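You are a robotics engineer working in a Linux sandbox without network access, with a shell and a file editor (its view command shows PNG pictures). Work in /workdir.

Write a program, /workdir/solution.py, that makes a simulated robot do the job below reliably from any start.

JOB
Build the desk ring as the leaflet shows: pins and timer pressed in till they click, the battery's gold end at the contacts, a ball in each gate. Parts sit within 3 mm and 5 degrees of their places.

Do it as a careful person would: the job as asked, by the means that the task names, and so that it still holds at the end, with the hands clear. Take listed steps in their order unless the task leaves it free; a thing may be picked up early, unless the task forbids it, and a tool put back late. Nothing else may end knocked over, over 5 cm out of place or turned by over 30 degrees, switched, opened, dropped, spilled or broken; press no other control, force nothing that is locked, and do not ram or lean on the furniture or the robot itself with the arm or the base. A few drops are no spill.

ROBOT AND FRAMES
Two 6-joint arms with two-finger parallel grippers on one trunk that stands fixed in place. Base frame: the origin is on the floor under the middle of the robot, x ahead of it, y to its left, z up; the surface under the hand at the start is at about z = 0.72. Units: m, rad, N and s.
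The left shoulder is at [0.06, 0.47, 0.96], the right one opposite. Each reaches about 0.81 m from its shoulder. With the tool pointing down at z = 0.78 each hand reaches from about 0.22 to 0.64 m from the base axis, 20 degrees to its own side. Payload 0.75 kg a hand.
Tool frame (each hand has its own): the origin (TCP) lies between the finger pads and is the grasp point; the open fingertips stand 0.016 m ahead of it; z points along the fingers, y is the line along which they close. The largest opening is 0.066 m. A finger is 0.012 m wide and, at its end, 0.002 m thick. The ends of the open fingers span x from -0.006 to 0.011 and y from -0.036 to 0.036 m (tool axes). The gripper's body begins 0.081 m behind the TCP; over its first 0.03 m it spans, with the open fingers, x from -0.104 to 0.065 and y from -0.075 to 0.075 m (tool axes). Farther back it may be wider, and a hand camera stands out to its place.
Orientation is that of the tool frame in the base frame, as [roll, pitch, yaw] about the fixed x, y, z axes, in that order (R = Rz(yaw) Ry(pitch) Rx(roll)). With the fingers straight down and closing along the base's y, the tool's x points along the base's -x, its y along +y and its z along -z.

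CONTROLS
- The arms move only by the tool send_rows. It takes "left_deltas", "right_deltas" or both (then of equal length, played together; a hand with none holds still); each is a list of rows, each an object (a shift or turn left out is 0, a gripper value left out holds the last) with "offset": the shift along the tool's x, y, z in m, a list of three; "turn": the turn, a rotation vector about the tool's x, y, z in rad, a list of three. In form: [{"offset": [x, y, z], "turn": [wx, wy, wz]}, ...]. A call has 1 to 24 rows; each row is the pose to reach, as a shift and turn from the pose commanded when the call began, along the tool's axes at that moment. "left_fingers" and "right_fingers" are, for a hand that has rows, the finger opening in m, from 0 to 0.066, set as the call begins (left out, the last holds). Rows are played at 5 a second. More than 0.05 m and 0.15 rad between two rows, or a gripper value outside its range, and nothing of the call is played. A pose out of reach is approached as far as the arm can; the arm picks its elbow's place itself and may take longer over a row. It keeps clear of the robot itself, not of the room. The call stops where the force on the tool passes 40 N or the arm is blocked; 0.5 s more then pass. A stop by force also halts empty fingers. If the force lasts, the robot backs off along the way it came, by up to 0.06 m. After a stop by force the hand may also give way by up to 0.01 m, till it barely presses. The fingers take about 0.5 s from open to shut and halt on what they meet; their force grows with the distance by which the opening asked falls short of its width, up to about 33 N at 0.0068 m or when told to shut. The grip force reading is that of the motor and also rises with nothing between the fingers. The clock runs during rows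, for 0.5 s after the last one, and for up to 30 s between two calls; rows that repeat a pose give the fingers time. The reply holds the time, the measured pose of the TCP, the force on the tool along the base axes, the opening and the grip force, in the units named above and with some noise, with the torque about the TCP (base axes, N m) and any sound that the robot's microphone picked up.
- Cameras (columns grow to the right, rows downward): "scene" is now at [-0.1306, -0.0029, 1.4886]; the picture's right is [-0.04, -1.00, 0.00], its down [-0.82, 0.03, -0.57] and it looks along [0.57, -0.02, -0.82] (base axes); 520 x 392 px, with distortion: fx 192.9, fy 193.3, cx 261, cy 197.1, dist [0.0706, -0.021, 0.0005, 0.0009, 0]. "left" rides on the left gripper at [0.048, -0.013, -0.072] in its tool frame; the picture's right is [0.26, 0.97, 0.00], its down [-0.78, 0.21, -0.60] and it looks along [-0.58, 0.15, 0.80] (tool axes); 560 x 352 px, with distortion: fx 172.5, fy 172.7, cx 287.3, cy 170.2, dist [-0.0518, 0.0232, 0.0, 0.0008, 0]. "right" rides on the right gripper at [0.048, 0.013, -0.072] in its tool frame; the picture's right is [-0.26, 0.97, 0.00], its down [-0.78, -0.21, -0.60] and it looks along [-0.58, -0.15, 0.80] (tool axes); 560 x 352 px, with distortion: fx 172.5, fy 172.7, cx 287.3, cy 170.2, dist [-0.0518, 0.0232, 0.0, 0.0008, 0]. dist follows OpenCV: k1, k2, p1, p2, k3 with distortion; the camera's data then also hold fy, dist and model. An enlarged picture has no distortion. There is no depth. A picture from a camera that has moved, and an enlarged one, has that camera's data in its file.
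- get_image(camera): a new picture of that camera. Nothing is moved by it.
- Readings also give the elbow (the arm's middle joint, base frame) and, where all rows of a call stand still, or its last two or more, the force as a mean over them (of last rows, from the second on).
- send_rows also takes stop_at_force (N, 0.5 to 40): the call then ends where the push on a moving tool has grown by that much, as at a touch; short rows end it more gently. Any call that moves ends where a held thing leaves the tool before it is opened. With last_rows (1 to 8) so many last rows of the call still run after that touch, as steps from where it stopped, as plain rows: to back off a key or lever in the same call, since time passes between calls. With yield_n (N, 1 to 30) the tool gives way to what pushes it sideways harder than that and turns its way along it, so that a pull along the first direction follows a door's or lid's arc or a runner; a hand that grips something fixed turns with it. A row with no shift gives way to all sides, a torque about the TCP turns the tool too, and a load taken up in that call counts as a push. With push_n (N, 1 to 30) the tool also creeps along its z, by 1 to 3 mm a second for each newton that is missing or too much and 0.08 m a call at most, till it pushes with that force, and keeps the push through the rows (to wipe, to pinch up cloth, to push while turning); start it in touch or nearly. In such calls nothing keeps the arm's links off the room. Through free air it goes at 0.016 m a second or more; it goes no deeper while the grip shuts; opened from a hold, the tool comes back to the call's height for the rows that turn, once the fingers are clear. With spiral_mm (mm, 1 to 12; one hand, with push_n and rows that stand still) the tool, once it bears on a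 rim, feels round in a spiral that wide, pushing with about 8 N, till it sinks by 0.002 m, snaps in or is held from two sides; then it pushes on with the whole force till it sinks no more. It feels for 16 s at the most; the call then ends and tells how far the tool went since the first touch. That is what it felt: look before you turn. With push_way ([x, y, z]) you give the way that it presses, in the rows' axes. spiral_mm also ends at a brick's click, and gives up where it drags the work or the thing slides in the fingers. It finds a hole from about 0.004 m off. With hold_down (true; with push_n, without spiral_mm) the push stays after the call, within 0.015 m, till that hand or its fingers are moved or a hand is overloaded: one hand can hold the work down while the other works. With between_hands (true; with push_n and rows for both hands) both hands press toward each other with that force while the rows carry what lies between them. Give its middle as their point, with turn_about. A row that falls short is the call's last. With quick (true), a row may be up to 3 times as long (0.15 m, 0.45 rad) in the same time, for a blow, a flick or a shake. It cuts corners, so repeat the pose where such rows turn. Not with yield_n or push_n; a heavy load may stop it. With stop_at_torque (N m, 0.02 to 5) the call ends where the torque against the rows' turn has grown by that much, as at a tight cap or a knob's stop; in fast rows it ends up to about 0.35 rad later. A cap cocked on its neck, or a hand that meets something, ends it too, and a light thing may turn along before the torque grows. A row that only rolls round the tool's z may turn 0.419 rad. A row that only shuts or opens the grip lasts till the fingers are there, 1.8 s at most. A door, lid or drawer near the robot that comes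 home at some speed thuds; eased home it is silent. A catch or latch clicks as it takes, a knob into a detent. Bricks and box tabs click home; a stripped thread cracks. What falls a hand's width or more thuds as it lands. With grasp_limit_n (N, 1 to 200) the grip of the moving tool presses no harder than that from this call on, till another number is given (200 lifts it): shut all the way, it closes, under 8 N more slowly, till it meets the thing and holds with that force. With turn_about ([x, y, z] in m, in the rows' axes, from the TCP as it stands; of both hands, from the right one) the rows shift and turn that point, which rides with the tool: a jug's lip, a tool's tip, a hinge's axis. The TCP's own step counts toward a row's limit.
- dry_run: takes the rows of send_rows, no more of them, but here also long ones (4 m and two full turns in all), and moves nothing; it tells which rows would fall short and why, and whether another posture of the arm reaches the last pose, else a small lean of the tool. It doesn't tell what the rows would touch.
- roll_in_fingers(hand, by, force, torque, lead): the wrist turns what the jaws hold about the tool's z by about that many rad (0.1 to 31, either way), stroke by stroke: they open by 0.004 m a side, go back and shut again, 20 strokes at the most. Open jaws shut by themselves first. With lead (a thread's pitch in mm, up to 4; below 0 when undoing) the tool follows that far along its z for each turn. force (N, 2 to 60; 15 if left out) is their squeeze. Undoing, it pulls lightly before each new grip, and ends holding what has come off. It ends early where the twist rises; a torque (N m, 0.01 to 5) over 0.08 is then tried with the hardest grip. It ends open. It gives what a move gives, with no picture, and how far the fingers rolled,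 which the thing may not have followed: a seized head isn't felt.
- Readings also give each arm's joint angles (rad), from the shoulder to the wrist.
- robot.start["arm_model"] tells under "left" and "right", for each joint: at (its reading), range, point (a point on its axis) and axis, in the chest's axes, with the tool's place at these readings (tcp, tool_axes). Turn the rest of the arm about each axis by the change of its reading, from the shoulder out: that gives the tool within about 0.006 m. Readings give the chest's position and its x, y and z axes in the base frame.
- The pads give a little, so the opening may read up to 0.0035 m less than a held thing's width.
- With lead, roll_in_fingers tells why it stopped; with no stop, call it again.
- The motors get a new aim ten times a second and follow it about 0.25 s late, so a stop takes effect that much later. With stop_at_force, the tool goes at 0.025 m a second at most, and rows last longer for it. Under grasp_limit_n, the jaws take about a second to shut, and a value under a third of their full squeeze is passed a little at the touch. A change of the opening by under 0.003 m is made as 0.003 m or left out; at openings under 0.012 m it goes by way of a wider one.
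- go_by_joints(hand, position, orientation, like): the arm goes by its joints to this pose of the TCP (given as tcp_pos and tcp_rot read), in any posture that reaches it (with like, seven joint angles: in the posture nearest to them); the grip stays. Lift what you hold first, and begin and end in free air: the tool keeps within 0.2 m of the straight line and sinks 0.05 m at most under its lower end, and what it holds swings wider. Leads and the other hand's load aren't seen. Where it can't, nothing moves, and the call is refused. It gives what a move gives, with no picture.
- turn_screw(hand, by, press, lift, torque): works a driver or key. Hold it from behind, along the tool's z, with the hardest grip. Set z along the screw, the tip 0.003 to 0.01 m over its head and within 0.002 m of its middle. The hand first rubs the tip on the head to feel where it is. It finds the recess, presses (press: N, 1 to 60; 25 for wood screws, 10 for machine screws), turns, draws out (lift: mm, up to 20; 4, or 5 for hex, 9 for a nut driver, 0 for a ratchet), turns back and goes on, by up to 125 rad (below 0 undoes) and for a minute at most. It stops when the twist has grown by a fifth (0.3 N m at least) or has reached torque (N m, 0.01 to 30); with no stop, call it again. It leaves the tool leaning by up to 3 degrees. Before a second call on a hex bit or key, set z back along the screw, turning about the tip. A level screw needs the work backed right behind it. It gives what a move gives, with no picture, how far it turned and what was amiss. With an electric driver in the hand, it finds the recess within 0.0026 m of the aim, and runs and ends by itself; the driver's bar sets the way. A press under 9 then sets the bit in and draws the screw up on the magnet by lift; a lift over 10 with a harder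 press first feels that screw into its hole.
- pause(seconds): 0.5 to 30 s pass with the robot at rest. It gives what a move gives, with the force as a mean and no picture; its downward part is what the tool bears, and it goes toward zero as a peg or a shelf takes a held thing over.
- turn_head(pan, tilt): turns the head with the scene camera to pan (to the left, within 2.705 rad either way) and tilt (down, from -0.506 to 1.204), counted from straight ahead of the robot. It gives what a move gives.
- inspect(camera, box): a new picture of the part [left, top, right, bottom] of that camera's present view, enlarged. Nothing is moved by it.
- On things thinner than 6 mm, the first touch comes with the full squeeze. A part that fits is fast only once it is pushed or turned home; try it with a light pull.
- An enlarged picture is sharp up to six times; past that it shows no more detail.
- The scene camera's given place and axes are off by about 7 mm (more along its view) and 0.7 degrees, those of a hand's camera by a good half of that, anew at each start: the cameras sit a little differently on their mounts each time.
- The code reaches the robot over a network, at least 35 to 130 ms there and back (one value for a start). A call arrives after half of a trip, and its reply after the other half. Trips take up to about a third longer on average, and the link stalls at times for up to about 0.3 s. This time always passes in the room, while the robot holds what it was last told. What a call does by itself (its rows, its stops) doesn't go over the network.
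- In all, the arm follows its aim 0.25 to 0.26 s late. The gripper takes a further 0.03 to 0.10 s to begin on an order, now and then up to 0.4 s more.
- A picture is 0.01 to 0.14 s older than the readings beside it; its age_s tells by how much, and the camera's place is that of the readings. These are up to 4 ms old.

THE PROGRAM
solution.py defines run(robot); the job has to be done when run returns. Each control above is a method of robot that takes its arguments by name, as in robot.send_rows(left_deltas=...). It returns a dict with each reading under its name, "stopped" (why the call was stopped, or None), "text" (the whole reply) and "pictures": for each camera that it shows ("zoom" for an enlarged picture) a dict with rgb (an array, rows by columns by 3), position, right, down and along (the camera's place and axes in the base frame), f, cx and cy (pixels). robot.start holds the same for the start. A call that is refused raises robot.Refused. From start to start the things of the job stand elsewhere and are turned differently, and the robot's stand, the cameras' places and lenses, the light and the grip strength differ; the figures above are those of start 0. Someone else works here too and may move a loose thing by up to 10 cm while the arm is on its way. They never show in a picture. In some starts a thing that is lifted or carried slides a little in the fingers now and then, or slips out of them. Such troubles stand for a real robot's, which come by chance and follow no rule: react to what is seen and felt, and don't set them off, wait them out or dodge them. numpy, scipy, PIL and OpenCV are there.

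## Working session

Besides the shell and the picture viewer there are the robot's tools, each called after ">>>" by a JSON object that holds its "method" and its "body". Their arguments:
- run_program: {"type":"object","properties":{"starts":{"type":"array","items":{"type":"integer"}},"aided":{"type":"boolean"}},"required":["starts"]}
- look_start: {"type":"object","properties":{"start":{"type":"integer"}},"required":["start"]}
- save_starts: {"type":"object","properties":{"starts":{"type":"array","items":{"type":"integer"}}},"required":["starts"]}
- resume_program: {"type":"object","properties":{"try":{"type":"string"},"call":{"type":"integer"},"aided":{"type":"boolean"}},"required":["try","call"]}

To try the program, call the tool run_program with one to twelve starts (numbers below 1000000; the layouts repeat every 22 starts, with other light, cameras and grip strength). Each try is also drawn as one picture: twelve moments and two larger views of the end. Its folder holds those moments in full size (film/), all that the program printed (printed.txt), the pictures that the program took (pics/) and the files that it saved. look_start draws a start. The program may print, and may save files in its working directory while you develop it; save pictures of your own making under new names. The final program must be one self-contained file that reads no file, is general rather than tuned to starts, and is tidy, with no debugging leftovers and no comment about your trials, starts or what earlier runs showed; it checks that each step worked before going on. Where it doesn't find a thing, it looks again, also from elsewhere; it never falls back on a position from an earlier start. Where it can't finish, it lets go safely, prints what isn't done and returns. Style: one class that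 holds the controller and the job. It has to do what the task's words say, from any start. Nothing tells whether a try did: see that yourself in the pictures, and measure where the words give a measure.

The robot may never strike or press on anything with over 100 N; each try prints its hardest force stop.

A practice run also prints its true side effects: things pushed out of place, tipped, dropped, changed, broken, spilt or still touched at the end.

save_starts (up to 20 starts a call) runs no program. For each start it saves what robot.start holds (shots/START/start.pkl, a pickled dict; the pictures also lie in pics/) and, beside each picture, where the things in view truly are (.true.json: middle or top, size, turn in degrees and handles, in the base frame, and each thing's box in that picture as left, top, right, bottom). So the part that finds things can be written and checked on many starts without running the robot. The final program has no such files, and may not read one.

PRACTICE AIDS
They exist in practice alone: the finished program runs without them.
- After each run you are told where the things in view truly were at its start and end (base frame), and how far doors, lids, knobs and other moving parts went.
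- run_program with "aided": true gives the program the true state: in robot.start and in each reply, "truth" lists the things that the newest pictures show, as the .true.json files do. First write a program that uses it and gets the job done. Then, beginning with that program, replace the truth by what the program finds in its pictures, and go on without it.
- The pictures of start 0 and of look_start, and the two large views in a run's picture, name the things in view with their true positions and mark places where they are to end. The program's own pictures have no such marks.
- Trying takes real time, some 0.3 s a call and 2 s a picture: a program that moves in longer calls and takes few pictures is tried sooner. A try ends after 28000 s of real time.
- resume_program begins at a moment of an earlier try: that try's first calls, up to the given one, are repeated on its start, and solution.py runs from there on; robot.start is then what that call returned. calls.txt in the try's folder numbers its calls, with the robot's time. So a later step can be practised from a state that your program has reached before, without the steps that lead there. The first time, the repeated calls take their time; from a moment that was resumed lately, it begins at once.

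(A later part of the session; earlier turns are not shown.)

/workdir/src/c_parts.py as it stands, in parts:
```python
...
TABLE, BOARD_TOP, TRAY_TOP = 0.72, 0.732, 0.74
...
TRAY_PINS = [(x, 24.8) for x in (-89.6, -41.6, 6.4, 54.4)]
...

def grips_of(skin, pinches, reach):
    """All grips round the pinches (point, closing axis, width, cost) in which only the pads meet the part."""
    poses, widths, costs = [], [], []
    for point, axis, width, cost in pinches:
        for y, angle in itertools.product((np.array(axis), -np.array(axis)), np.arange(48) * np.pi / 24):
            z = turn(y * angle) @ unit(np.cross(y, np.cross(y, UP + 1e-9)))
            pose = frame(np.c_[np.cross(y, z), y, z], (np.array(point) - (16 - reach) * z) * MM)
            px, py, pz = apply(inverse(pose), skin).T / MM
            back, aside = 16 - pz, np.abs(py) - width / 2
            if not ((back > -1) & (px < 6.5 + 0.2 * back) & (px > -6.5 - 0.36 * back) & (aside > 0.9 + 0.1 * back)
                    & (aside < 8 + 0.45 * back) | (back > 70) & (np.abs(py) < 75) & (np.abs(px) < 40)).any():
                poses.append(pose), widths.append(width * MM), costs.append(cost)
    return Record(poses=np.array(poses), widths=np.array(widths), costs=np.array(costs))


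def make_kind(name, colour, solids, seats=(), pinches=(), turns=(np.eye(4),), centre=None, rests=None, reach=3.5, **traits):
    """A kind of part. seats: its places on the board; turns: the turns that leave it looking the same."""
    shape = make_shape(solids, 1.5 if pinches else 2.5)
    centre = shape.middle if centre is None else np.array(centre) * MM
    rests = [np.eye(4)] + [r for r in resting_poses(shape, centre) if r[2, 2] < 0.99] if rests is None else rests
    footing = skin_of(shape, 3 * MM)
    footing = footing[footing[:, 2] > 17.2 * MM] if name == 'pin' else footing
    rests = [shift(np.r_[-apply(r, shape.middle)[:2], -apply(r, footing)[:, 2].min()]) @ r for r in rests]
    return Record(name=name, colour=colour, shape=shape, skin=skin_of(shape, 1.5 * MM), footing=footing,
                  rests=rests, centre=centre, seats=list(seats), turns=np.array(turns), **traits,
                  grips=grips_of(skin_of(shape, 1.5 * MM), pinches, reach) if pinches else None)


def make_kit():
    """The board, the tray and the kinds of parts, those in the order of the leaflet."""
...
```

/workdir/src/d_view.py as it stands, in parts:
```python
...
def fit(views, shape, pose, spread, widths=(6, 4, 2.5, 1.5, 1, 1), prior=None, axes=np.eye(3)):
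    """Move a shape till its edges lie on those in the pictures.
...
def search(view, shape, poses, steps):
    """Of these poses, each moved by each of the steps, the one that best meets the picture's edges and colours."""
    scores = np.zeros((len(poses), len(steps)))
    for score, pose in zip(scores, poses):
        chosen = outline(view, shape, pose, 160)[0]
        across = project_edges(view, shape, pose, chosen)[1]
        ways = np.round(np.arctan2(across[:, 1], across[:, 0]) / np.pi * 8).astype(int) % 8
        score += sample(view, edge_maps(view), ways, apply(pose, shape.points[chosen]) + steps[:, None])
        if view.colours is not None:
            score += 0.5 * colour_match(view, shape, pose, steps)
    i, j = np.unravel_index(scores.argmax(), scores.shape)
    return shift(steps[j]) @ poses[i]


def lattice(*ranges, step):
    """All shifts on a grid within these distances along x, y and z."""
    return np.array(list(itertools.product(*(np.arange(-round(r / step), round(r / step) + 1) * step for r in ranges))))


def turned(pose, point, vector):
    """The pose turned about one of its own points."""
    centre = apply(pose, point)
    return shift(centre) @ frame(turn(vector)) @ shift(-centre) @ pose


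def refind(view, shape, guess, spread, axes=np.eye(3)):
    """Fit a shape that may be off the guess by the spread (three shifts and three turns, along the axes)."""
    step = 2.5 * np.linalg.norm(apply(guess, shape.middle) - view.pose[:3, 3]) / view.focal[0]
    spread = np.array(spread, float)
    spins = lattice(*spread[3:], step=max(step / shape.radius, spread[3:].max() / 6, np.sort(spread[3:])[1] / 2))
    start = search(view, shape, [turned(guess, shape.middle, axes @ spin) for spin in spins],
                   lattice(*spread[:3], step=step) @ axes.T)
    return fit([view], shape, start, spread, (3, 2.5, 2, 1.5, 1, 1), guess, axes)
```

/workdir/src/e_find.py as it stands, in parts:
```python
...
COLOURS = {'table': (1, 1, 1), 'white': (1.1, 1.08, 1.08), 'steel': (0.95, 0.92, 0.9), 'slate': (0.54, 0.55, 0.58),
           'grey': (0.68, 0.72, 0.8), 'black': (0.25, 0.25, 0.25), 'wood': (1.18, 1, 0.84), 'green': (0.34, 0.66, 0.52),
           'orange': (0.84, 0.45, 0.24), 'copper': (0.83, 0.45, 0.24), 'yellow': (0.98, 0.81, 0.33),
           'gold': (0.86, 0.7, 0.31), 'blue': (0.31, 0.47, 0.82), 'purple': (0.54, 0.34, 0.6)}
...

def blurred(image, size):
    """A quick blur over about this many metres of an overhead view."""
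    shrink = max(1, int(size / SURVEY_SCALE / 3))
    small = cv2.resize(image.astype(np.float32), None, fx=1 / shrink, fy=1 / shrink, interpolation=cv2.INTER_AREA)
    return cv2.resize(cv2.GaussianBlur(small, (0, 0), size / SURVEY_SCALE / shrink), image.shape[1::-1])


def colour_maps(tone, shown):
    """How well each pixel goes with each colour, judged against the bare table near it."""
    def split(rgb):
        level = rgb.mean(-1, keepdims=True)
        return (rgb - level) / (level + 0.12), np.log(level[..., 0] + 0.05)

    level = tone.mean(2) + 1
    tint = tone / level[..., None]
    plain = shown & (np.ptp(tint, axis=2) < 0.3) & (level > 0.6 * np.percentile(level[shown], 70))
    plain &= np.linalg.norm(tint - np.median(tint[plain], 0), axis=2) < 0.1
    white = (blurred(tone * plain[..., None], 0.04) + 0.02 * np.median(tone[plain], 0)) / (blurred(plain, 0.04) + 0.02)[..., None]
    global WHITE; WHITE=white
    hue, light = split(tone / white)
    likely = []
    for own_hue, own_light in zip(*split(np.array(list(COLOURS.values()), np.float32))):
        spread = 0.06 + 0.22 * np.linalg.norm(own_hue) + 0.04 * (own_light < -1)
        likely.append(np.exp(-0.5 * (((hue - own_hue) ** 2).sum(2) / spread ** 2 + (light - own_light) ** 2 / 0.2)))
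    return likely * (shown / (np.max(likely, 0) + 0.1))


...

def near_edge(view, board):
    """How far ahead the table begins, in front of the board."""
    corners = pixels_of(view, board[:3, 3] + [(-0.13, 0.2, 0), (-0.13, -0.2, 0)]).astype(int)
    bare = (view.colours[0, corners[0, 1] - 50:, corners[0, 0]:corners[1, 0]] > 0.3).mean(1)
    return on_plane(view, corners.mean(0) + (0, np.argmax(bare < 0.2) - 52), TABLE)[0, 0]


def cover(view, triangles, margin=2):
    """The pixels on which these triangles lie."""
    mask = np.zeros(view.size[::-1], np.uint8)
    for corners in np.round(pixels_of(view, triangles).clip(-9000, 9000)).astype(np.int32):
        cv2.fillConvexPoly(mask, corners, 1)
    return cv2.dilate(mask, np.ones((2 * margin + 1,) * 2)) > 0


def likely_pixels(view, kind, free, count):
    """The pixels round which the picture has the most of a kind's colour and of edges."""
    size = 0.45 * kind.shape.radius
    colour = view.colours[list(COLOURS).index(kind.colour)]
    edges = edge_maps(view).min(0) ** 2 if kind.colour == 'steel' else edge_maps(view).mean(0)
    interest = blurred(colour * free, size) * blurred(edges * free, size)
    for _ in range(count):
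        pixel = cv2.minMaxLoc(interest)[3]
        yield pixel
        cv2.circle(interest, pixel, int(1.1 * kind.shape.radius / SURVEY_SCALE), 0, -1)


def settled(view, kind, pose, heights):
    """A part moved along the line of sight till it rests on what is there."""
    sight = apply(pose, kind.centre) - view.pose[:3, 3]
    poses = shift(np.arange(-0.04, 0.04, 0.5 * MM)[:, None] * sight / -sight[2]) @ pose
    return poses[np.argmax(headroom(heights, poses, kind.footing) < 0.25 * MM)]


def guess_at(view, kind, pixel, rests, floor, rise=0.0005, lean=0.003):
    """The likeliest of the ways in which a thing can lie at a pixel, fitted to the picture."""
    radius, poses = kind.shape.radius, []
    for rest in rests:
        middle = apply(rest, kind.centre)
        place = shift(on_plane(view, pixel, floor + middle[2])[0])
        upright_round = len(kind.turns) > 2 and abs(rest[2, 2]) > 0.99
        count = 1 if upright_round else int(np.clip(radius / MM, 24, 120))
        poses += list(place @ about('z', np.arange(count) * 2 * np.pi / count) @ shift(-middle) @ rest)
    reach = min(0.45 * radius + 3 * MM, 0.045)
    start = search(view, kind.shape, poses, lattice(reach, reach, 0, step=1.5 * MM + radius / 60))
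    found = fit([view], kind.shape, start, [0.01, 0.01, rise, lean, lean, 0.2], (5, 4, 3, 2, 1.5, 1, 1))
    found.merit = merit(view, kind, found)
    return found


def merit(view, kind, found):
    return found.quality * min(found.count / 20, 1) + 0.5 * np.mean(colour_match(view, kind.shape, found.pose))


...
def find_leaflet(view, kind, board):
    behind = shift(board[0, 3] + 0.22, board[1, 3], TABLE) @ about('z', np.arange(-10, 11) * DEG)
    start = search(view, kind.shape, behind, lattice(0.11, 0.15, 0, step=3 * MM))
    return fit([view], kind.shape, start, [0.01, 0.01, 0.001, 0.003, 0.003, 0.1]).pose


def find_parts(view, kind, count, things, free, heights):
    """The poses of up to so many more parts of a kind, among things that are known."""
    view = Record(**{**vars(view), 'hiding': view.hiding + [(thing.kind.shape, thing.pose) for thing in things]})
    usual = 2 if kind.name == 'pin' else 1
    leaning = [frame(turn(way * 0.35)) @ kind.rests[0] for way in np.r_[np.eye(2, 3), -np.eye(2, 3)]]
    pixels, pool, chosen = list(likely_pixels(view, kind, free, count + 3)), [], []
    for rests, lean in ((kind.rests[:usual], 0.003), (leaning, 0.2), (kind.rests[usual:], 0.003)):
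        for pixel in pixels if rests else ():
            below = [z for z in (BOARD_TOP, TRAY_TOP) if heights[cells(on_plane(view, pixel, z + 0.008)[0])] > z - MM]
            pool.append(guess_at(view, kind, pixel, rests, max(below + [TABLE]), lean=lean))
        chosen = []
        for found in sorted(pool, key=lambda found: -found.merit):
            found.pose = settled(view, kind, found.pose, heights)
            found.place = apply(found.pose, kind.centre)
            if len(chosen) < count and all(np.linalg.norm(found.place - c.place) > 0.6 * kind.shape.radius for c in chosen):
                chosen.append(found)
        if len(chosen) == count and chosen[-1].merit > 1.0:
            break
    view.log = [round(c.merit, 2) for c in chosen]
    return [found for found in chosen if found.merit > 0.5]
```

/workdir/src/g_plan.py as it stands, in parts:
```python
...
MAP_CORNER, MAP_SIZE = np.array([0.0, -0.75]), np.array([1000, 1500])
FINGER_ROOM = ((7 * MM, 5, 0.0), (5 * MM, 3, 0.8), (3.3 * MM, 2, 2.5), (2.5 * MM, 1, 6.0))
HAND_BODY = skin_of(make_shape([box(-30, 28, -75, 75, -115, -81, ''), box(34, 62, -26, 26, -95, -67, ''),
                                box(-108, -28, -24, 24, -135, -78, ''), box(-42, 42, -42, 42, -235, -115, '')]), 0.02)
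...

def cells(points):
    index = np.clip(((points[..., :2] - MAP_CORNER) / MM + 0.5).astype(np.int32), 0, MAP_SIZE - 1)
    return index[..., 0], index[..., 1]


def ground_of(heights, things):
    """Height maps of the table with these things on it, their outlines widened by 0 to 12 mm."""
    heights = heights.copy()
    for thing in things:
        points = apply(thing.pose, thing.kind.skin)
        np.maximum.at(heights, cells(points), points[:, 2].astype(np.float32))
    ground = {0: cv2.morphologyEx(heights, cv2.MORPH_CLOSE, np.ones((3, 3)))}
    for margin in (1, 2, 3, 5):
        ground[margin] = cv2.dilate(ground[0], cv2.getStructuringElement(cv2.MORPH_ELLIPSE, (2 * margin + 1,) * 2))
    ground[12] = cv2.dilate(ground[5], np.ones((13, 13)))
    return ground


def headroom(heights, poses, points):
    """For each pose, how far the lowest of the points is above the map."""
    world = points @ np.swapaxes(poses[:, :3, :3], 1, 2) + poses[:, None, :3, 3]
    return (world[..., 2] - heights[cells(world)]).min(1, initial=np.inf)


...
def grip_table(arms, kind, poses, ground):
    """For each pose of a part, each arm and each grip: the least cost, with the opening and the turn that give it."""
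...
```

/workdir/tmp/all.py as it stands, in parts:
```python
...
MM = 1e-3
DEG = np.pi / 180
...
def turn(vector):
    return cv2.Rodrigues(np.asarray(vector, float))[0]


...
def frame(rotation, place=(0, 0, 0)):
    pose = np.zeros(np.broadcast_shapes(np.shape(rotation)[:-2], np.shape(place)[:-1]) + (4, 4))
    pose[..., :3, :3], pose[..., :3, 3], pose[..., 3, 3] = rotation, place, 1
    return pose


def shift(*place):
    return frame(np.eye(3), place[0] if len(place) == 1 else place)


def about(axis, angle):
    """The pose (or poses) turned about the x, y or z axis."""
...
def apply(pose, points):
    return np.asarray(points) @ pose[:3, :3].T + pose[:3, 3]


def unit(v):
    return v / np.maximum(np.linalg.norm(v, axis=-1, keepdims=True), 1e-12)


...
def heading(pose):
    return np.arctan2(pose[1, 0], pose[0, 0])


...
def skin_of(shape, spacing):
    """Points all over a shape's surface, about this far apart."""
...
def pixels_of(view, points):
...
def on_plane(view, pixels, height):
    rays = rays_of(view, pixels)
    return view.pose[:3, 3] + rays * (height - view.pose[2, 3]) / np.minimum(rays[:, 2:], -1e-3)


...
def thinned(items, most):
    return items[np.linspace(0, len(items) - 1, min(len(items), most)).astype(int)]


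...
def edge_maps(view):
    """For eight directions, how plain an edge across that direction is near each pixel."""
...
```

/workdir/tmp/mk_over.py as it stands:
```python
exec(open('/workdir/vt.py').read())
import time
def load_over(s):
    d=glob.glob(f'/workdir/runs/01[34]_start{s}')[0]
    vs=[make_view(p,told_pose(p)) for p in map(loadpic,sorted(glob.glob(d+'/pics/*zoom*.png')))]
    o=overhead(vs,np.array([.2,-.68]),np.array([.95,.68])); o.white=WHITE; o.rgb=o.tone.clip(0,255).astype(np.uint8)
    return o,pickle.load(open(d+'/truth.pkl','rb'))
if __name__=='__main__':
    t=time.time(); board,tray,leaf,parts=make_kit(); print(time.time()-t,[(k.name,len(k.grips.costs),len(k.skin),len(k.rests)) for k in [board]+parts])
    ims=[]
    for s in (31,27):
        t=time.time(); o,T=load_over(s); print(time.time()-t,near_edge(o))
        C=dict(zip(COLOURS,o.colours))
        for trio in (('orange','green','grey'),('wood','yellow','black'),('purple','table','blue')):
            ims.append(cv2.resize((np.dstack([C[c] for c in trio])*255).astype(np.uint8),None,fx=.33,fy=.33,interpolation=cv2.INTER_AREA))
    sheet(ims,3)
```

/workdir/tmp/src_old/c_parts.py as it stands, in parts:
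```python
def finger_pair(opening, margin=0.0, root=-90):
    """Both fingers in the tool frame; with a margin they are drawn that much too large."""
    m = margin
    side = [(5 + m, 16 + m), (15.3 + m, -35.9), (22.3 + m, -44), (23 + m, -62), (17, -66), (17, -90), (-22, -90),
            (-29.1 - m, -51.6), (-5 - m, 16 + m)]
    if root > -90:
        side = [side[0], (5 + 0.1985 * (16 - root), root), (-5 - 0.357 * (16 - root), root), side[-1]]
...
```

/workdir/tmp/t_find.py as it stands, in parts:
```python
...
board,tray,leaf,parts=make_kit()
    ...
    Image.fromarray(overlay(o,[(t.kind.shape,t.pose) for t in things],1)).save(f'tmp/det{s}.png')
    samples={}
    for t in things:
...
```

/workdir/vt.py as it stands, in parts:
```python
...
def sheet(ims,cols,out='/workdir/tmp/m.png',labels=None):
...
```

```bash
cd /workdir; python - <<'EOF'
s=open('src/e_find.py').read()
a=s.index('def near_edge'); b=s.index('def cover')
s=s[:a]+'''def near_edge(view, board):
    """How far ahead the table begins, in front of the board."""
    (left, top), (right, _) = pixels_of(view, board[:3, 3] + [(0, 0.35, 0), (0, -0.35, 0)]).astype(int)
    bare = view.colours[0, top:, left:right] > 0.3
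    beyond = np.argmax(np.r_[bare.mean(1), 0] < 0.07)
    rows = beyond - np.argmax(bare[:beyond][::-1], 0)
    return on_plane(view, ((left + right) / 2, top + np.median(rows)), TABLE)[0, 0]


'''+s[b:]
open('src/e_find.py','w').write(s)
EOF
export OMP_NUM_THREADS=1 OPENBLAS_NUM_THREADS=1; (python tmp/t_find.py $(seq 25 32) > tmp/a.txt 2>&1 &  python tmp/t_find.py $(seq 34 41) > tmp/b.txt 2>&1; wait); cat tmp/a.txt tmp/b.txt
```

```text
25: b1.28 e0.183 l0.69 |gre 120 114 |coi 116 113 |gat 120 117 |bat 116 |tim 112(-) |gre 114 97 |pin 127 125 119 115 |bal 98 85 47s
26: b1.31 e0.206 l0.74 |gre 129 127 |coi 119 118 |gat 126 125 |bat 106 |tim 114(-) |gre 116 114 |pin 127 127 123(16) 119 |bal 113 105 18s
27: b1.30 e0.221 l0.81 |gre 124 124 |coi 118 114 |gat 123 123(24) |bat 103 |tim 110(-) |gre 109 102 |pin 126 124 123 123 |bal 101 99 23s
28: b1.31 e0.222 l0.74 |gre 128 127 |coi 121 116 |gat 128 119 |bat 107 |tim 115 |gre 121 113 |pin 128 124 124 122(17) |bal 109 105 26s
29: b1.28 e0.202 l0.68 |gre 120 116 |coi 116 115 |gat 119 113 |bat 113 |tim 113(-) |gre 114 106 |pin 124 119(12) 115(16) 112 |bal 94 85 21s
30: b1.24 e0.165 l0.71 |gre 122 118 |coi 114 108 |gat 122 115 |bat 116 |tim 113(-) |gre 121 116 |pin 124 123 115 112(19) |bal 122 98 22s
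31: b1.28 e0.216 l0.69 |gre 128 124 |coi 118 89(11) |gat 129 122 |bat 114 |tim 125(-) |gre 118 117 |pin 130 129 126 123 |bal 109 107 36s
32: b1.28 e0.209 l0.74 |gre 122 122 |coi 119 118 |gat 124 115 |bat 108 |tim 119(-) |gre 116 107 |pin 131 123 122 119 |bal 88 84 20s
34: b1.26 e0.193 l0.73 |gre 121 117 |coi 119 116 |gat 121 116 |bat 102 |tim 116(-) |gre 116 115 |pin 125 124 123 117 |bal 105 100 21s
35: b1.27 e0.201 l0.73 |gre 125 115 |coi 118 116 |gat 121 119 |bat 111 |tim 124(13) |gre 111 107 |pin 125 124 122 116 |bal 112 90 19s
36: b1.30 e0.213 l0.74 |gre 125 121 |coi 119 113 |gat 122 117 |bat 116 |tim 92 |gre 120 117 |pin 126 126 117(17) 102(8) |bal 113 98 28s
37: b1.32 e0.211 l0.74 |gre 125 122 |coi 120 114 |gat 116 115 |bat 106 |tim 117(16) |gre 119 118 |pin 127 127 126 125 |bal 99 92 20s
38: b1.27 e0.202 l0.70 |gre 119 113 |coi 114 109 |gat 115 114 |bat 106 |tim 109(-) |gre 112 105 |pin 125 121 121 121 |bal 97 71 23s
39: b1.26 e0.158 l0.67 |gre 123 122 |coi 115 109 |gat 113 111 |bat 101(7) |tim 102 |gre 119 111 |pin 125 122 121 108(21) |bal 108 101 24s
40: b1.29 e0.215 l0.72 |gre 129 119 |coi 117 115 |gat 126 124 |bat 104 |tim 129(-) |gre 121 120 |pin 128 128 125 125 |bal 109 100 19s
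41: b1.29 e0.194 l0.76 |gre 126 122 |coi 120 118 |gat 125 119 |bat 110 |tim 116(-) |gre 123 107 |pin 129 127 127 111 |bal 90 77 20s
```

View /workdir/tmp/m.png

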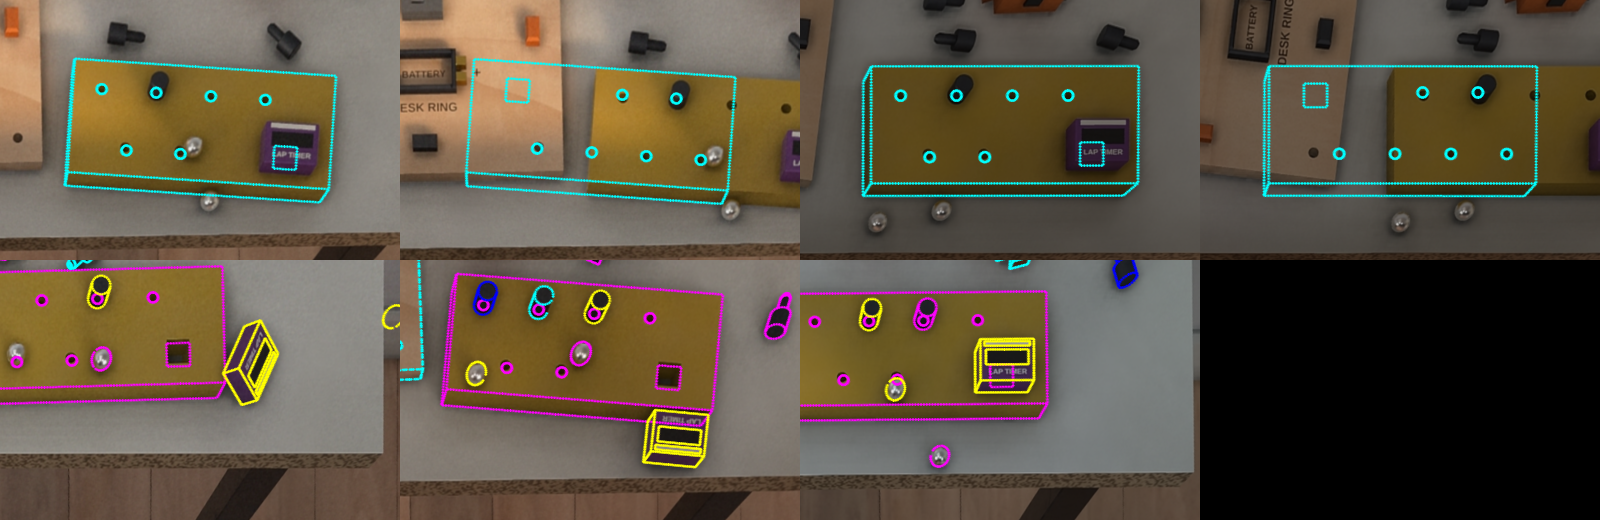

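```bash
cd /workdir; cat > tmp/t2.py <<'EOF'
exec(open('/workdir/vt.py').read())
ims=[]
for s in range(22,42):
    v=Record(**pickle.load(open(f'tmp/over{s}.pkl','rb'))['view']); T=pickle.load(open(f'tmp/over{s}.pkl','rb'))['truth']
    v.pose=pickle.load(open(f'tmp/det{s}.pkl','rb'))['cam']
    for t in T:
        if t['name']=='runner ball':
            x,y=pixels_of(v,np.array(t['centre'])).astype(int); ims.append(cv2.resize(v.rgb[y-17:y+18,x-17:x+18],None,fx=3,fy=3,interpolation=cv2.INTER_CUBIC))
sheet(ims,14)
EOF
python tmp/t2.py
```

```text
(no output)
```

View /workdir/tmp/m.png

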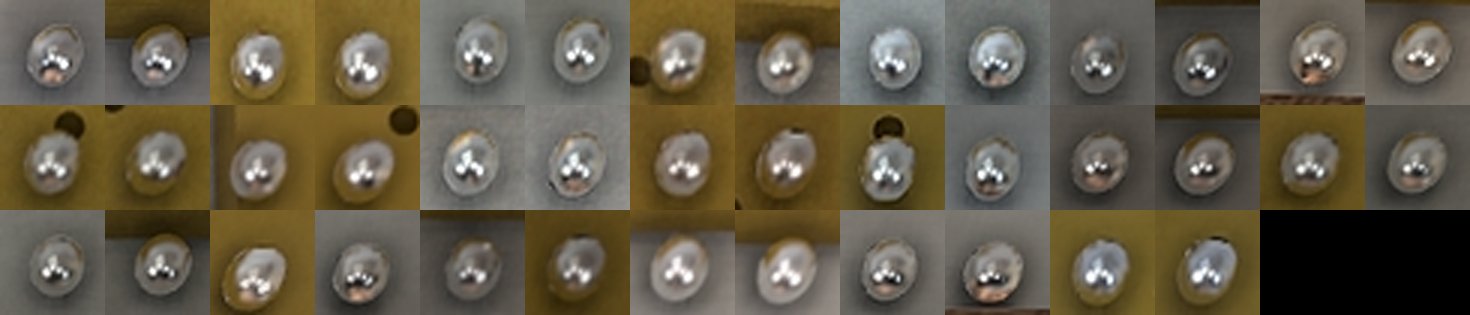

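```bash
cd /workdir; python - <<'EOF'
s=open('src/e_find.py').read()
s=s.replace("    global WHITE; WHITE=white\n","")
s=s.replace("    return likely * (shown / (np.max(likely, 0) + 0.1))","""    maps = likely * (shown / (np.max(likely, 0) + 0.1))
    glint = (cv2.morphologyEx(light, cv2.MORPH_TOPHAT, disc(5)) / 0.2 - 0.7).clip(0, 1) * (light > 0.2) * shown
    maps[list(COLOURS).index('steel')] = cv2.GaussianBlur(cv2.dilate(glint, disc(7)), (0, 0), 2)
    return maps""")
s=s.replace("def blurred(",'''def disc(radius):
    return cv2.getStructuringElement(cv2.MORPH_ELLIPSE, (2 * radius + 1,) * 2)


def blurred(''')
s=s.replace("""    edges = edge_maps(view).min(0) ** 2 if kind.colour == 'steel' else edge_maps(view).mean(0)
    interest = blurred(colour * free, size) * blurred(edges * free, size)""","""    interest = blurred(colour * free, size) * blurred(edge_maps(view).mean(0) * free, size)""")
s=s.replace("np.ones((2 * margin + 1,) * 2)) > 0","disc(margin)) > 0")
a=s.index('def find_parts')
s=s[:a]+'''def find_parts(view, kind, count, things, free, heights):
    """The poses of up to so many more parts of a kind, among things that are known."""
    view = Record(**{**vars(view), 'hiding': view.hiding + [(thing.kind.shape, thing.pose) for thing in things]})
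    usual = 2 if kind.name == 'pin' else 1
    leaning = [frame(turn(way * 0.35)) @ kind.rests[0] for way in np.r_[np.eye(2, 3), -np.eye(2, 3)]]
    pixels, pool, chosen = list(likely_pixels(view, kind, free, count + 2)), [], []
    firm = cv2.erode(heights, disc(4))
    for rests, lean in ((kind.rests[:usual], 0.003), (leaning, 0.2), (kind.rests[usual:], 0.003)):
        for pixel, floor in itertools.product(pixels if rests else (), (TABLE, BOARD_TOP, TRAY_TOP)):
            if abs(heights[cells(on_plane(view, pixel, floor + 0.008)[0])] - floor) < 3 * MM or lean > 0.1 and floor == TABLE:
                found = guess_at(view, kind, pixel, rests, floor, lean=lean)
                if lean > 0.1:
                    found.pose, found.merit = settled(view, kind, found.pose, firm), found.merit - 0.04
                if headroom(firm, found.pose[None], kind.footing)[0] > -4 * MM:
                    pool.append(found)
        chosen = []
        for found in sorted(pool, key=lambda found: -found.merit):
            found.sight = unit(apply(found.pose, kind.centre) - view.pose[:3, 3])
            apart = [np.linalg.norm(np.cross(found.sight, apply(c.pose, kind.centre) - view.pose[:3, 3])) for c in chosen]
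            if len(chosen) < count and min(apart, default=1) > 0.6 * kind.shape.radius:
                chosen.append(found)
        if len(chosen) == count and chosen[-1].merit > 1.0:
            break
    return [found for found in chosen if found.merit > 0.5]
'''
open('src/e_find.py','w').write(s)
s=open('src/g_plan.py').read()
s=s.replace("cv2.getStructuringElement(cv2.MORPH_ELLIPSE, (2 * margin + 1,) * 2)","disc(margin)")
open('src/g_plan.py','w').write(s)
s=open('tmp/t_find.py').read()
s=s[:s.index('    samples={}')]+"    pickle.dump(dict(things=[(t.kind.name,t.pose) for t in things],edge=edge,cam=o.pose),open(f'tmp/det{s}.pkl','wb'))\n"
open('tmp/t_find.py','w').write(s)
EOF
sed -i 's/o.white=WHITE; //' tmp/mk_over.py
export OMP_NUM_THREADS=1 OPENBLAS_NUM_THREADS=1; (python tmp/t_find.py $(seq 22 31) > tmp/a.txt 2>&1 &  python tmp/t_find.py $(seq 32 41) > tmp/b.txt 2>&1; wait); cat tmp/a.txt tmp/b.txt | sed 's/|gre.*|coi/|coi/; s/ b1.*l0...//'
```

```text
22: |coi 119 116 |gat 127 122 |bat 104 |tim 122(-) |gre 127 113 |pin 127 124 124 117 |bal 121 116 15s
23: |coi 120 119 |gat 127 118 |bat 106 |tim 106 |gre 122 120 |pin 128 127 124 120 |bal 107 102 18s
24: |coi 117 115 |gat 121 119 |bat 122 |tim 111(-) |gre 119 110 |pin 130 127 116 115 |bal 121 109 16s
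25: |coi 116 113 |gat 120 117 |bat 116 |tim 112(-) |gre 114 97 |pin 127 125 119 115 |bal 118 113 41s
26: |coi 119 118 |gat 126 125 |bat 106 |tim 114(-) |gre 116 114 |pin 127 127 123 119 |bal 122 114 17s
27: |coi 118 114 |gat 123 123 |bat 103 |tim 106(-) |gre 109 102 |pin 126 124 123 123 |bal 114 96(-) 20s
28: |coi 121 116 |gat 128 119 |bat 107 |tim 115 |gre 121 113 |pin 128 124 124 122 |bal 125 120 21s
29: |coi 116 115 |gat 119 113 |bat 113 |tim 113(-) |gre 114 106 |pin 124 119 115 112 |bal 119 111 15s
30: |coi 114 108 |gat 122 115 |bat 116 |tim 113(-) |gre 121 116 |pin 123 120 115 112 |bal 125 123 18s
31: |coi 117 85(11) |gat 129 122 |bat 114 |tim 125(-) |gre 118 117 |pin 130 129 126 123 |bal 121 92(-) 29s
32: |coi 119 118 |gat 124 115 |bat 108 |tim 119(-) |gre 116 107 |pin 131 123 122 119 |bal 115 104 16s
33: |coi 120 118 |gat 122 116 |bat 112 |tim 112(10) |gre 118 107 |pin 129 128 126 121 |bal 107(-) 100(-) 18s
34: |coi 119 116 |gat 121 116 |bat 102 |tim 116(-) |gre 116 115 |pin 125 124 123 117 |bal 120 114 17s
35: |coi 118 116 |gat 121 119 |bat 111 |tim 124 |gre 111 107 |pin 125 124 122 116 |bal 124 112 16s
36: |coi 119 113 |gat 122 117 |bat 116 |tim 88 |gre 120 117 |pin 126 126 117(17) 102(8) |bal 123 110 24s
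37: |coi 120 114 |gat 116 115 |bat 106 |tim 117 |gre 119 118 |pin 127 127 126 125 |bal 123 112 16s
38: |coi 114 109 |gat 115 114 |bat 106 |tim 105(-) |gre 112 105 |pin 125 121 121 120 |bal 104 101 19s
39: |coi 115 109 |gat 113 111 |bat 100 |tim 98 |gre 119 111 |pin 125 122 121 108 |bal 120 113 26s
40: |coi 117 115 |gat 126 124 |bat 104 |tim 129(-) |gre 121 120 |pin 128 128 125 125 |bal 122 113 16s
41: |coi 120 118 |gat 125 119 |bat 110 |tim 116(-) |gre 123 107 |pin 129 127 127 111 |bal 118 103 16s
```

```bash
cd /workdir; cat > tmp/t2.py <<'EOF'
exec(open('/workdir/vt.py').read())
ims=[]
for s,name in ((27,'ball'),(31,'ball'),(33,'ball'),(31,'coil block'),(36,'pin'),(36,'timer'),(33,'timer'),(39,'timer')):
    v=Record(**pickle.load(open(f'tmp/over{s}.pkl','rb'))['view']); D=pickle.load(open(f'tmp/det{s}.pkl','rb')); v.pose=D['cam']
    im=np.array(Image.open(f'tmp/det{s}.png'))
    for n,X in [t for t in D['things'] if t[0]==name][-2 if s in(33,36) else -1:]:
        x,y=pixels_of(v,X[:3,3]+[0,0,.01]).astype(int).clip(60,v.size-60); ims.append(cv2.resize(np.vstack([im[y-50:y+50,x-50:x+50],v.rgb[y-50:y+50,x-50:x+50]]),None,fx=1.5,fy=1.5,interpolation=cv2.INTER_CUBIC))
sheet(ims,10)
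EOF
python tmp/t2.py
```

```text
(no output)
```

View /workdir/tmp/m.png

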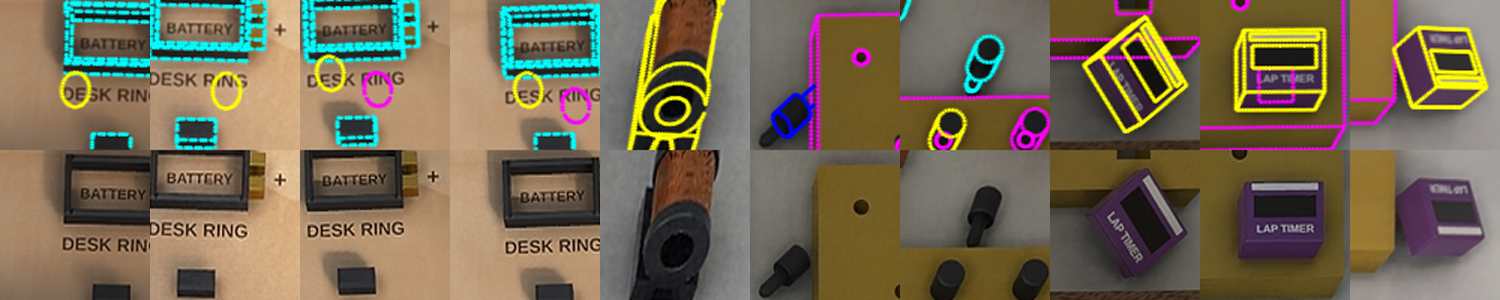

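```bash
cd /workdir; python - <<'EOF'
s=open('src/e_find.py').read()
s=s.replace("""    glint = (cv2.morphologyEx(light, cv2.MORPH_TOPHAT, disc(5)) / 0.2 - 0.7).clip(0, 1) * (light > 0.2) * shown
""","""    around = cv2.medianBlur(level.clip(1, 255).astype(np.uint8), 13)
    glint = (level / around / 0.12 - 9.4).clip(0, 1) * (light > 0.15) * shown
""")
s=s.replace("reach = min(0.45 * radius + 3 * MM, 0.045)","reach = min(0.6 * radius + 3 * MM, 0.045)")
a=s.index("    start = search(view, kind.shape, poses, lattice(reach"); b=s.index('def merit')
s=s[:a]+'''    starts = search(view, kind.shape, poses, lattice(reach, reach, 0, step=1.5 * MM + radius / 60))[:5]
    fits = [fit([view], kind.shape, start, [0.01, 0.01, rise, lean, lean, 0.2], (5, 4, 3, 2, 1.5, 1, 1)) for start in starts]
    for found in fits:
        found.merit = merit(view, kind, found)
    return max(fits, key=lambda found: found.merit)


'''+s[b:]
s=s.replace("lattice(0.11, 0.15, 0, step=3 * MM))","lattice(0.11, 0.15, 0, step=3 * MM))[0]")
open('src/e_find.py','w').write(s)
s=open('src/d_view.py').read()
s=s.replace("""    i, j = np.unravel_index(scores.argmax(), scores.shape)
    return shift(steps[j]) @ poses[i]""","""    return (shift(steps[scores.argmax(1)]) @ poses)[np.argsort(-scores.max(1))]""")
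s=s.replace('"""Of these poses, each moved by each of the steps, the one that best meets the picture\'s edges and colours."""','"""These poses, each moved by the step that best meets the picture\'s edges and colours; the best first."""')
a=s.index("    start = search(view, shape, [turned(")
s=s[:a]+'''    starts = search(view, shape, [turned(guess, shape.middle, axes @ spin) for spin in spins],
                    lattice(*spread[:3], step=step) @ axes.T)[:3]
    fits = [fit([view], shape, start, spread + 1e-4, (4, 3, 2, 1.5, 1, 1), guess, axes) for start in starts]
    return max(fits, key=lambda found: found.quality)
'''
open('src/d_view.py','w').write(s)
EOF
export OMP_NUM_THREADS=1 OPENBLAS_NUM_THREADS=1; (python tmp/t_find.py $(seq 22 31) > tmp/a.txt 2>&1 &  python tmp/t_find.py $(seq 32 41) > tmp/b.txt 2>&1; wait); cat tmp/a.txt tmp/b.txt | sed 's/|gre.*|coi/|coi/; s/ b1.*l0...//; s/|gat.*|bat/|bat/'
```

```text
22: |coi 119 118 |bat 104 |tim 122(-) |gre 127 113 |pin 127 124 124 118 |bal 125 117 23s
23: |coi 120 118 |bat 106 |tim 106 |gre 122 121 |pin 128 127 124 120 |bal 108 103 26s
24: |coi 118 116 |bat 123 |tim 111(-) |gre 119 110 |pin 130 127 121 115 |bal 121 110 22s
25: |coi 117 114 |bat 117 |tim 112(-) |gre 114 97 |pin 127 127 119 118 |bal 117 113 58s
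26: |coi 120 118 |bat 106 |tim 115(-) |gre 116 114 |pin 127 127 123 122 |bal 126 115 23s
27: |coi 119 115 |bat 103 |tim 115(-) |gre 109 102 |pin 126 124 123 123 |bal 115 106 25s
28: |coi 122 116 |bat 110 |tim 115 |gre 121 113 |pin 128 126 124 123 |bal 125 121 31s
29: |coi 117 116 |bat 113 |tim 113(-) |gre 114 106 |pin 124 119 117 112 |bal 119 111 22s
30: |coi 114 108 |bat 116 |tim 113(-) |gre 121 116 |pin 123 116 111 106 |bal 126 124 22s
31: |coi 122 117 |bat 115 |tim 125(-) |gre 118 117 |pin 131 129 125 123 |bal 121 115 22s
32: |coi 119 118 |bat 108 |tim 119(-) |gre 116 107 |pin 130 123 122 121 |bal 116 106 23s
33: |coi 120 118 |bat 112 |tim 115(10) |gre 118 108 |pin 129 128 126 121 |bal 115 114 22s
34: |coi 120 116 |bat 109 |tim 116(-) |gre 116 115 |pin 125 124 123 118 |bal 120 111 23s
35: |coi 118 116 |bat 112 |tim 124 |gre 111 107 |pin 125 124 122 117 |bal 127 112 22s
36: |coi 119 114 |bat 116 |tim 102 |gre 120 117 |pin 126 126 118(17) 117 |bal 123 111 28s
37: |coi 120 114 |bat 107 |tim 117 |gre 119 118 |pin 127 127 126 125 |bal 123 112 23s
38: |coi 114 109 |bat 106 |tim 108(-) |gre 112 105 |pin 125 121 121 120 |bal 103 101 26s
39: |coi 115 109 |bat 101 |tim 98 |gre 119 111 |pin 126 122 121 108 |bal 124 115 32s
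40: |coi 117 115 |bat 105 |tim 129(-) |gre 121 120 |pin 128 128 125 125 |bal 125 113 22s
41: |coi 120 119 |bat 110 |tim 116(-) |gre 123 107 |pin 129 127 127 111 |bal 119 104 22s
```

```bash
cd /workdir; python - <<'EOF'
s=open('src/e_find.py').read()
s=s.replace("if abs(heights[cells(on_plane(view, pixel, floor + 0.008)[0])] - floor) < 3 * MM or lean > 0.1 and floor == TABLE:","if abs(firm[cells(on_plane(view, pixel, floor + 0.008)[0])] - floor) < 6 * MM or lean > 0.1 and floor == TABLE:")
s=s.replace("found.merit > 0.5]","found.merit > 0.85]")
open('src/e_find.py','w').write(s)
s=open('src/c_parts.py').read()
s=s.replace("def grips_of(skin, pinches, reach):","def grips_of(skin, pinches, reach, signs):")
s=s.replace("for y, angle in itertools.product((np.array(axis), -np.array(axis)), np.arange(48) * np.pi / 24):","for y, angle in itertools.product(np.outer(signs, axis), np.arange(48) * np.pi / 24):")
s=s.replace("grips_of(skin_of(shape, 1.5 * MM), pinches, reach) if","grips_of(skin, pinches, reach, (1, -1) if len(turns) == 1 else (1,)) if")
s=s.replace("shape=shape, skin=skin_of(shape, 1.5 * MM), footing","shape=shape, skin=skin, footing").replace("    footing = skin_of(shape, 3 * MM)\n","    skin, footing = skin_of(shape, 1.5 * MM), skin_of(shape, 3 * MM)\n")
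open('src/c_parts.py','w').write(s)
s=open('src/g_plan.py').read()
s=s.replace("        np.maximum.at(heights, cells(points), points[:, 2].astype(np.float32))","        np.maximum.at(heights, cells(points), points[:, 2].astype(np.float32))")
s+='''

def resting_places(arms, kind, rests, ground):
    """Poses in which a part can be set down: level, clear of other things, and handy for both arms or for one."""
    places = lattice(0.21, 0.54, 0, step=0.015) + (0.44, 0, 0)
    support = cv2.erode(ground[0], disc(6))
    places[:, 2] = support[cells(places)]
    places = places[np.abs(places[:, 2:] - (TABLE, BOARD_TOP, TRAY_TOP)).min(1) < MM]
    reach = np.array([np.linalg.norm(places[:, :2] - arm.shoulder[:2], axis=1) for arm in arms])
    wishes = [(reach.max(0), 3), (reach[0] + 2 * np.maximum(reach[1] - 0.62, 0), 2),
              (reach[1] + 2 * np.maximum(reach[0] - 0.62, 0), 2), *[(np.abs(r - 0.42), 1) for r in reach]]
    poses = []
    for rest, yaw in itertools.product(rests, np.arange(1 if kind.name == 'ball' else 24) * np.pi / 12):
        lying = about('z', yaw) @ rest
        outline = apply(lying, thinned(kind.footing, 150))
        spots = cells(places[:, None] + outline)
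        clear = ((ground[12][spots].max(1) < places[:, 2] + MM) & (support[spots].min(1) > places[:, 2] - MM))
        for rank, count in wishes:
            for _ in range(count if len(rests) == 1 else 1):
                if clear.any():
                    place = places[np.where(clear, rank, np.inf).argmin()]
                    poses.append(shift(place) @ lying)
                    clear &= np.linalg.norm(places - place, axis=1) > 0.028
    return poses


def routes(arms, part, goals, stops, ground):
    """For each goal, the cost of getting a part there and the first leg: who takes it how, and where to.

    stops gives the poses in which the part may be set down on the way and be taken anew."""
    source, goal = (grip_table(arms, part.kind, poses, ground) for poses in ([part.pose], goals))
    onward, heading_to = goal.costs.copy(), np.full(goal.costs.shape, -1)
    hardest = (source.costs + onward).min((1, 2)) - onward.min((1, 2)).clip(0, 99) - source.costs.min().clip(0, 99)
    between = stops() if hardest.max() > STOP_COST and np.isfinite(source.costs.min()) else []
    if between:
        stop = grip_table(arms, part.kind, between, ground).costs
        for _ in range(2):
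            via = stop + (stop + onward[:, None]).min((2, 3), keepdims=True) + STOP_COST
            better = via.min(1) < onward
            onward[better], heading_to[better] = via.min(1)[better], via.argmin(1)[better]
    legs = []
    for pose, costs, heads in zip(goals, source.costs + onward, heading_to):
        a, g = np.unravel_index(costs.argmin(), costs.shape)
        legs.append(Record(cost=costs[a, g], part=part, arm=arms[a], opening=source.openings[0, a, g],
                           hold=part.kind.turns[source.turns[0, a, g]] @ part.kind.grips.poses[g],
                           width=part.kind.grips.widths[g], final=heads[a, g] < 0,
                           to=pose if heads[a, g] < 0 else between[heads[a, g]]))
    return legs
'''
s=s.replace("HAND_BODY = ","STOP_COST = 2.0\nHAND_BODY = ",1)
s=s.replace("def cells(points):",'''def table_map(edge, right, left):
    """Heights of the bare table and the robot's stand; where the table's extent isn't known, they lie lower."""
    x, y = MAP_CORNER[:, None, None] + np.indices(MAP_SIZE) * MM
    heights = np.where((x > edge) & (y > right) & (y < left), TABLE, TABLE - 5 * MM)
    heights[x < 0.19] = 0.835
    heights[(x < 0.16) & (np.abs(np.abs(y) - 0.47) < 0.1)] = 1.0
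    return heights.astype(np.float32)


def cells(points):''')
open('src/g_plan.py','w').write(s)
EOF
cat > tmp/t_plan.py <<'EOF'
exec(open('/workdir/vt.py').read())
import time
board,tray,leaf,parts=make_kit(); K={k.name:k for k in [board,tray,leaf]+parts}
arms=[Record(name=n,sign=s,shoulder=np.array([.06,-.47*s,.96]),error=np.zeros(9)) for n,s in(('R',1),('L',-1))]
for s in map(int,sys.argv[1:]):
    t0=time.time(); D=pickle.load(open(f'tmp/det{s}.pkl','rb')); things=[Record(kind=K[n],pose=X,seat=None) for n,X in D['things']]
    B,Tr=things[:2]; ys=[t.pose[1,3] for t in things]; base=table_map(D['edge'],min(ys)-.03,max(ys)+.03)
    B.pose=shift(D['edge']+.118,B.pose[1,3],.732)@about('z',np.round(heading(B.pose)/(np.pi/2))*np.pi/2)
    for t in things[3:]:
        if np.abs(t.pose[:2,3]-B.pose[:2,3]).max()<.135 and t.kind.name in('battery','pin','ball'): t.pose=shift(.3,0,0)@t.pose; t.pose[0,3]=B.pose[0,3]+.16
    out=f'{s} B({B.pose[0,3]:.2f},{B.pose[1,3]:.2f})'
    for kind in parts:
        out+=f' |{kind.name[:3]}'
        for n in range(10):
            todo=[k for k in range(len(kind.seats)) if not any(t.kind is kind and t.seat==k for t in things)]
            if not todo: break
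            goals=[B.pose@kind.seats[k] for k in todo]; L=[]
            for p in [t for t in things if t.kind is kind and t.seat is None]:
                g=ground_of(base,[t for t in things if t is not p])
                def stops():
                    if kind.name!='pin': return resting_places(arms,kind,kind.rests[:1],g)
                    holes=[Tr.pose@shift(x*MM,y*MM,2.7*MM) for x,y in TRAY_PINS]
                    return [h for h in holes if g[0][cells(h[:3,3])]<.745]+[shift(0,0,.002)@h for h in goals]+resting_places(arms,kind,kind.rests[1:2],g)
                L.append(routes(arms,p,goals,stops,g))
            C=np.array([[l.cost for l in r] for r in L]); j=np.where(np.isfinite(C.min(0)),C.min(0),-1).argmax(); leg=L[C[:,j].argmin()][j]
            if not np.isfinite(leg.cost):
                out+=' FAIL'+str([np.round(x[:2,3],2).tolist() for x in goals])
                for p,k in zip([t for t in things if t.kind is kind and t.seat is None],todo): p.seat=k; p.pose=B.pose@kind.seats[k]
                break
            G=leg.part.pose@leg.hold
            out+=f' {leg.arm.name}{np.arccos(-G[2,2].clip(-1,1))/DEG:.0f}'+(f':{leg.cost:.1f}' if leg.final else '>')
            leg.part.pose=leg.to
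            if leg.final: leg.part.seat=todo[j]
    print(out,f'{time.time()-t0:.0f}s',flush=True)
EOF
export OMP_NUM_THREADS=1 OPENBLAS_NUM_THREADS=1; (python tmp/t_plan.py 22 23 24 > tmp/a.txt 2>&1 &  python tmp/t_plan.py 30 31 32 > tmp/b.txt 2>&1; wait); cat tmp/a.txt tmp/b.txt
```

```text
22 B(0.41,-0.06) |coi R15:1.3 R22:1.7 |gat R22:1.5 R0:0.0 |gre L0> R23:3.2 FAIL[[0.33, 0.02]] |gre L22:2.4 L15:0.9 |pin R7> L22:7.5 R0:0.6 R0:0.0 R0> R38> R0:0.0 |tim R7:0.1 |bat L22:3.0 |bal R0:5.8 R17:11.8 21s
23 B(0.46,0.10) |coi R23> L22:1.4 FAIL[[0.36, 0.1]] |gat R15> L23:1.4 R23> L0:0.0 |gre L0:0.0 FAIL[[0.54, 0.03]] |gre L0:0.1 L0:0.1 |pin R7> L30:12.1 R0> R45> L0:0.5 R0> R45> R8:0.1 R8> L30:12.0 |tim R10> L30:4.4 |bat L0:0.7 |bal L30:7.1 R0> L20:4.3 35s
24 B(0.46,0.11) |coi FAIL[[0.56, 0.11], [0.36, 0.11]] |gat R15> L15:1.1 R23> L0:0.0 |gre L30:5.8 L30:4.6 |gre L0:0.1 L0:0.1 |pin R7> L30:11.3 R8> L0:0.3 R0> L30:11.9 FAIL[[0.36, 0.01]] |tim R0> L37:6.0 |bat FAIL[[0.43, 0.11]] |bal L20:5.4 R0> L10:4.0 19s
30 B(0.36,-0.08) |coi R7:0.2 R15:1.2 |gat R0:0.4 R0:0.0 |gre L0> R15:1.3 L23> L7:0.7 |gre L0> R15:1.5 L0:0.0 |pin R45> R15:2.3 R0> R45> R8:1.3 R0> R45> R15:1.0 FAIL[[0.46, -0.18]] |tim R8:0.3 |bat L8> R15:1.7 |bal R0:6.8 R0:6.9 27s
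31 B(0.46,0.00) |coi R7:0.1 FAIL[[0.56, 0.0]] |gat R23> R22:1.0 L0:0.0 |gre L0> R45> R22:1.3 FAIL[[0.54, -0.08]] |gre L15:1.5 L15> L15:1.0 |pin R8> L45:15.0 R45:14.0 R22:9.3 R8> R45:8.1 |tim R30:2.7 |bat FAIL[[0.43, -0.0]] |bal R0> L30:13.9 R0:3.7 25s
32 B(0.46,-0.01) |coi R0:0.1 FAIL[[0.56, -0.01]] |gat R22> R23:1.2 R52> R23> L0:0.0 |gre L0> R45:9.6 FAIL[[0.38, 0.07]] |gre L23:1.5 L15:1.1 |pin R8> L30> L0> L30:11.8 R0> L45:15.7 R22:8.9 R0:0.0 |tim R23:3.3 |bat L15:2.0 |bal R0> L0:4.7 R0:3.7 34s
```

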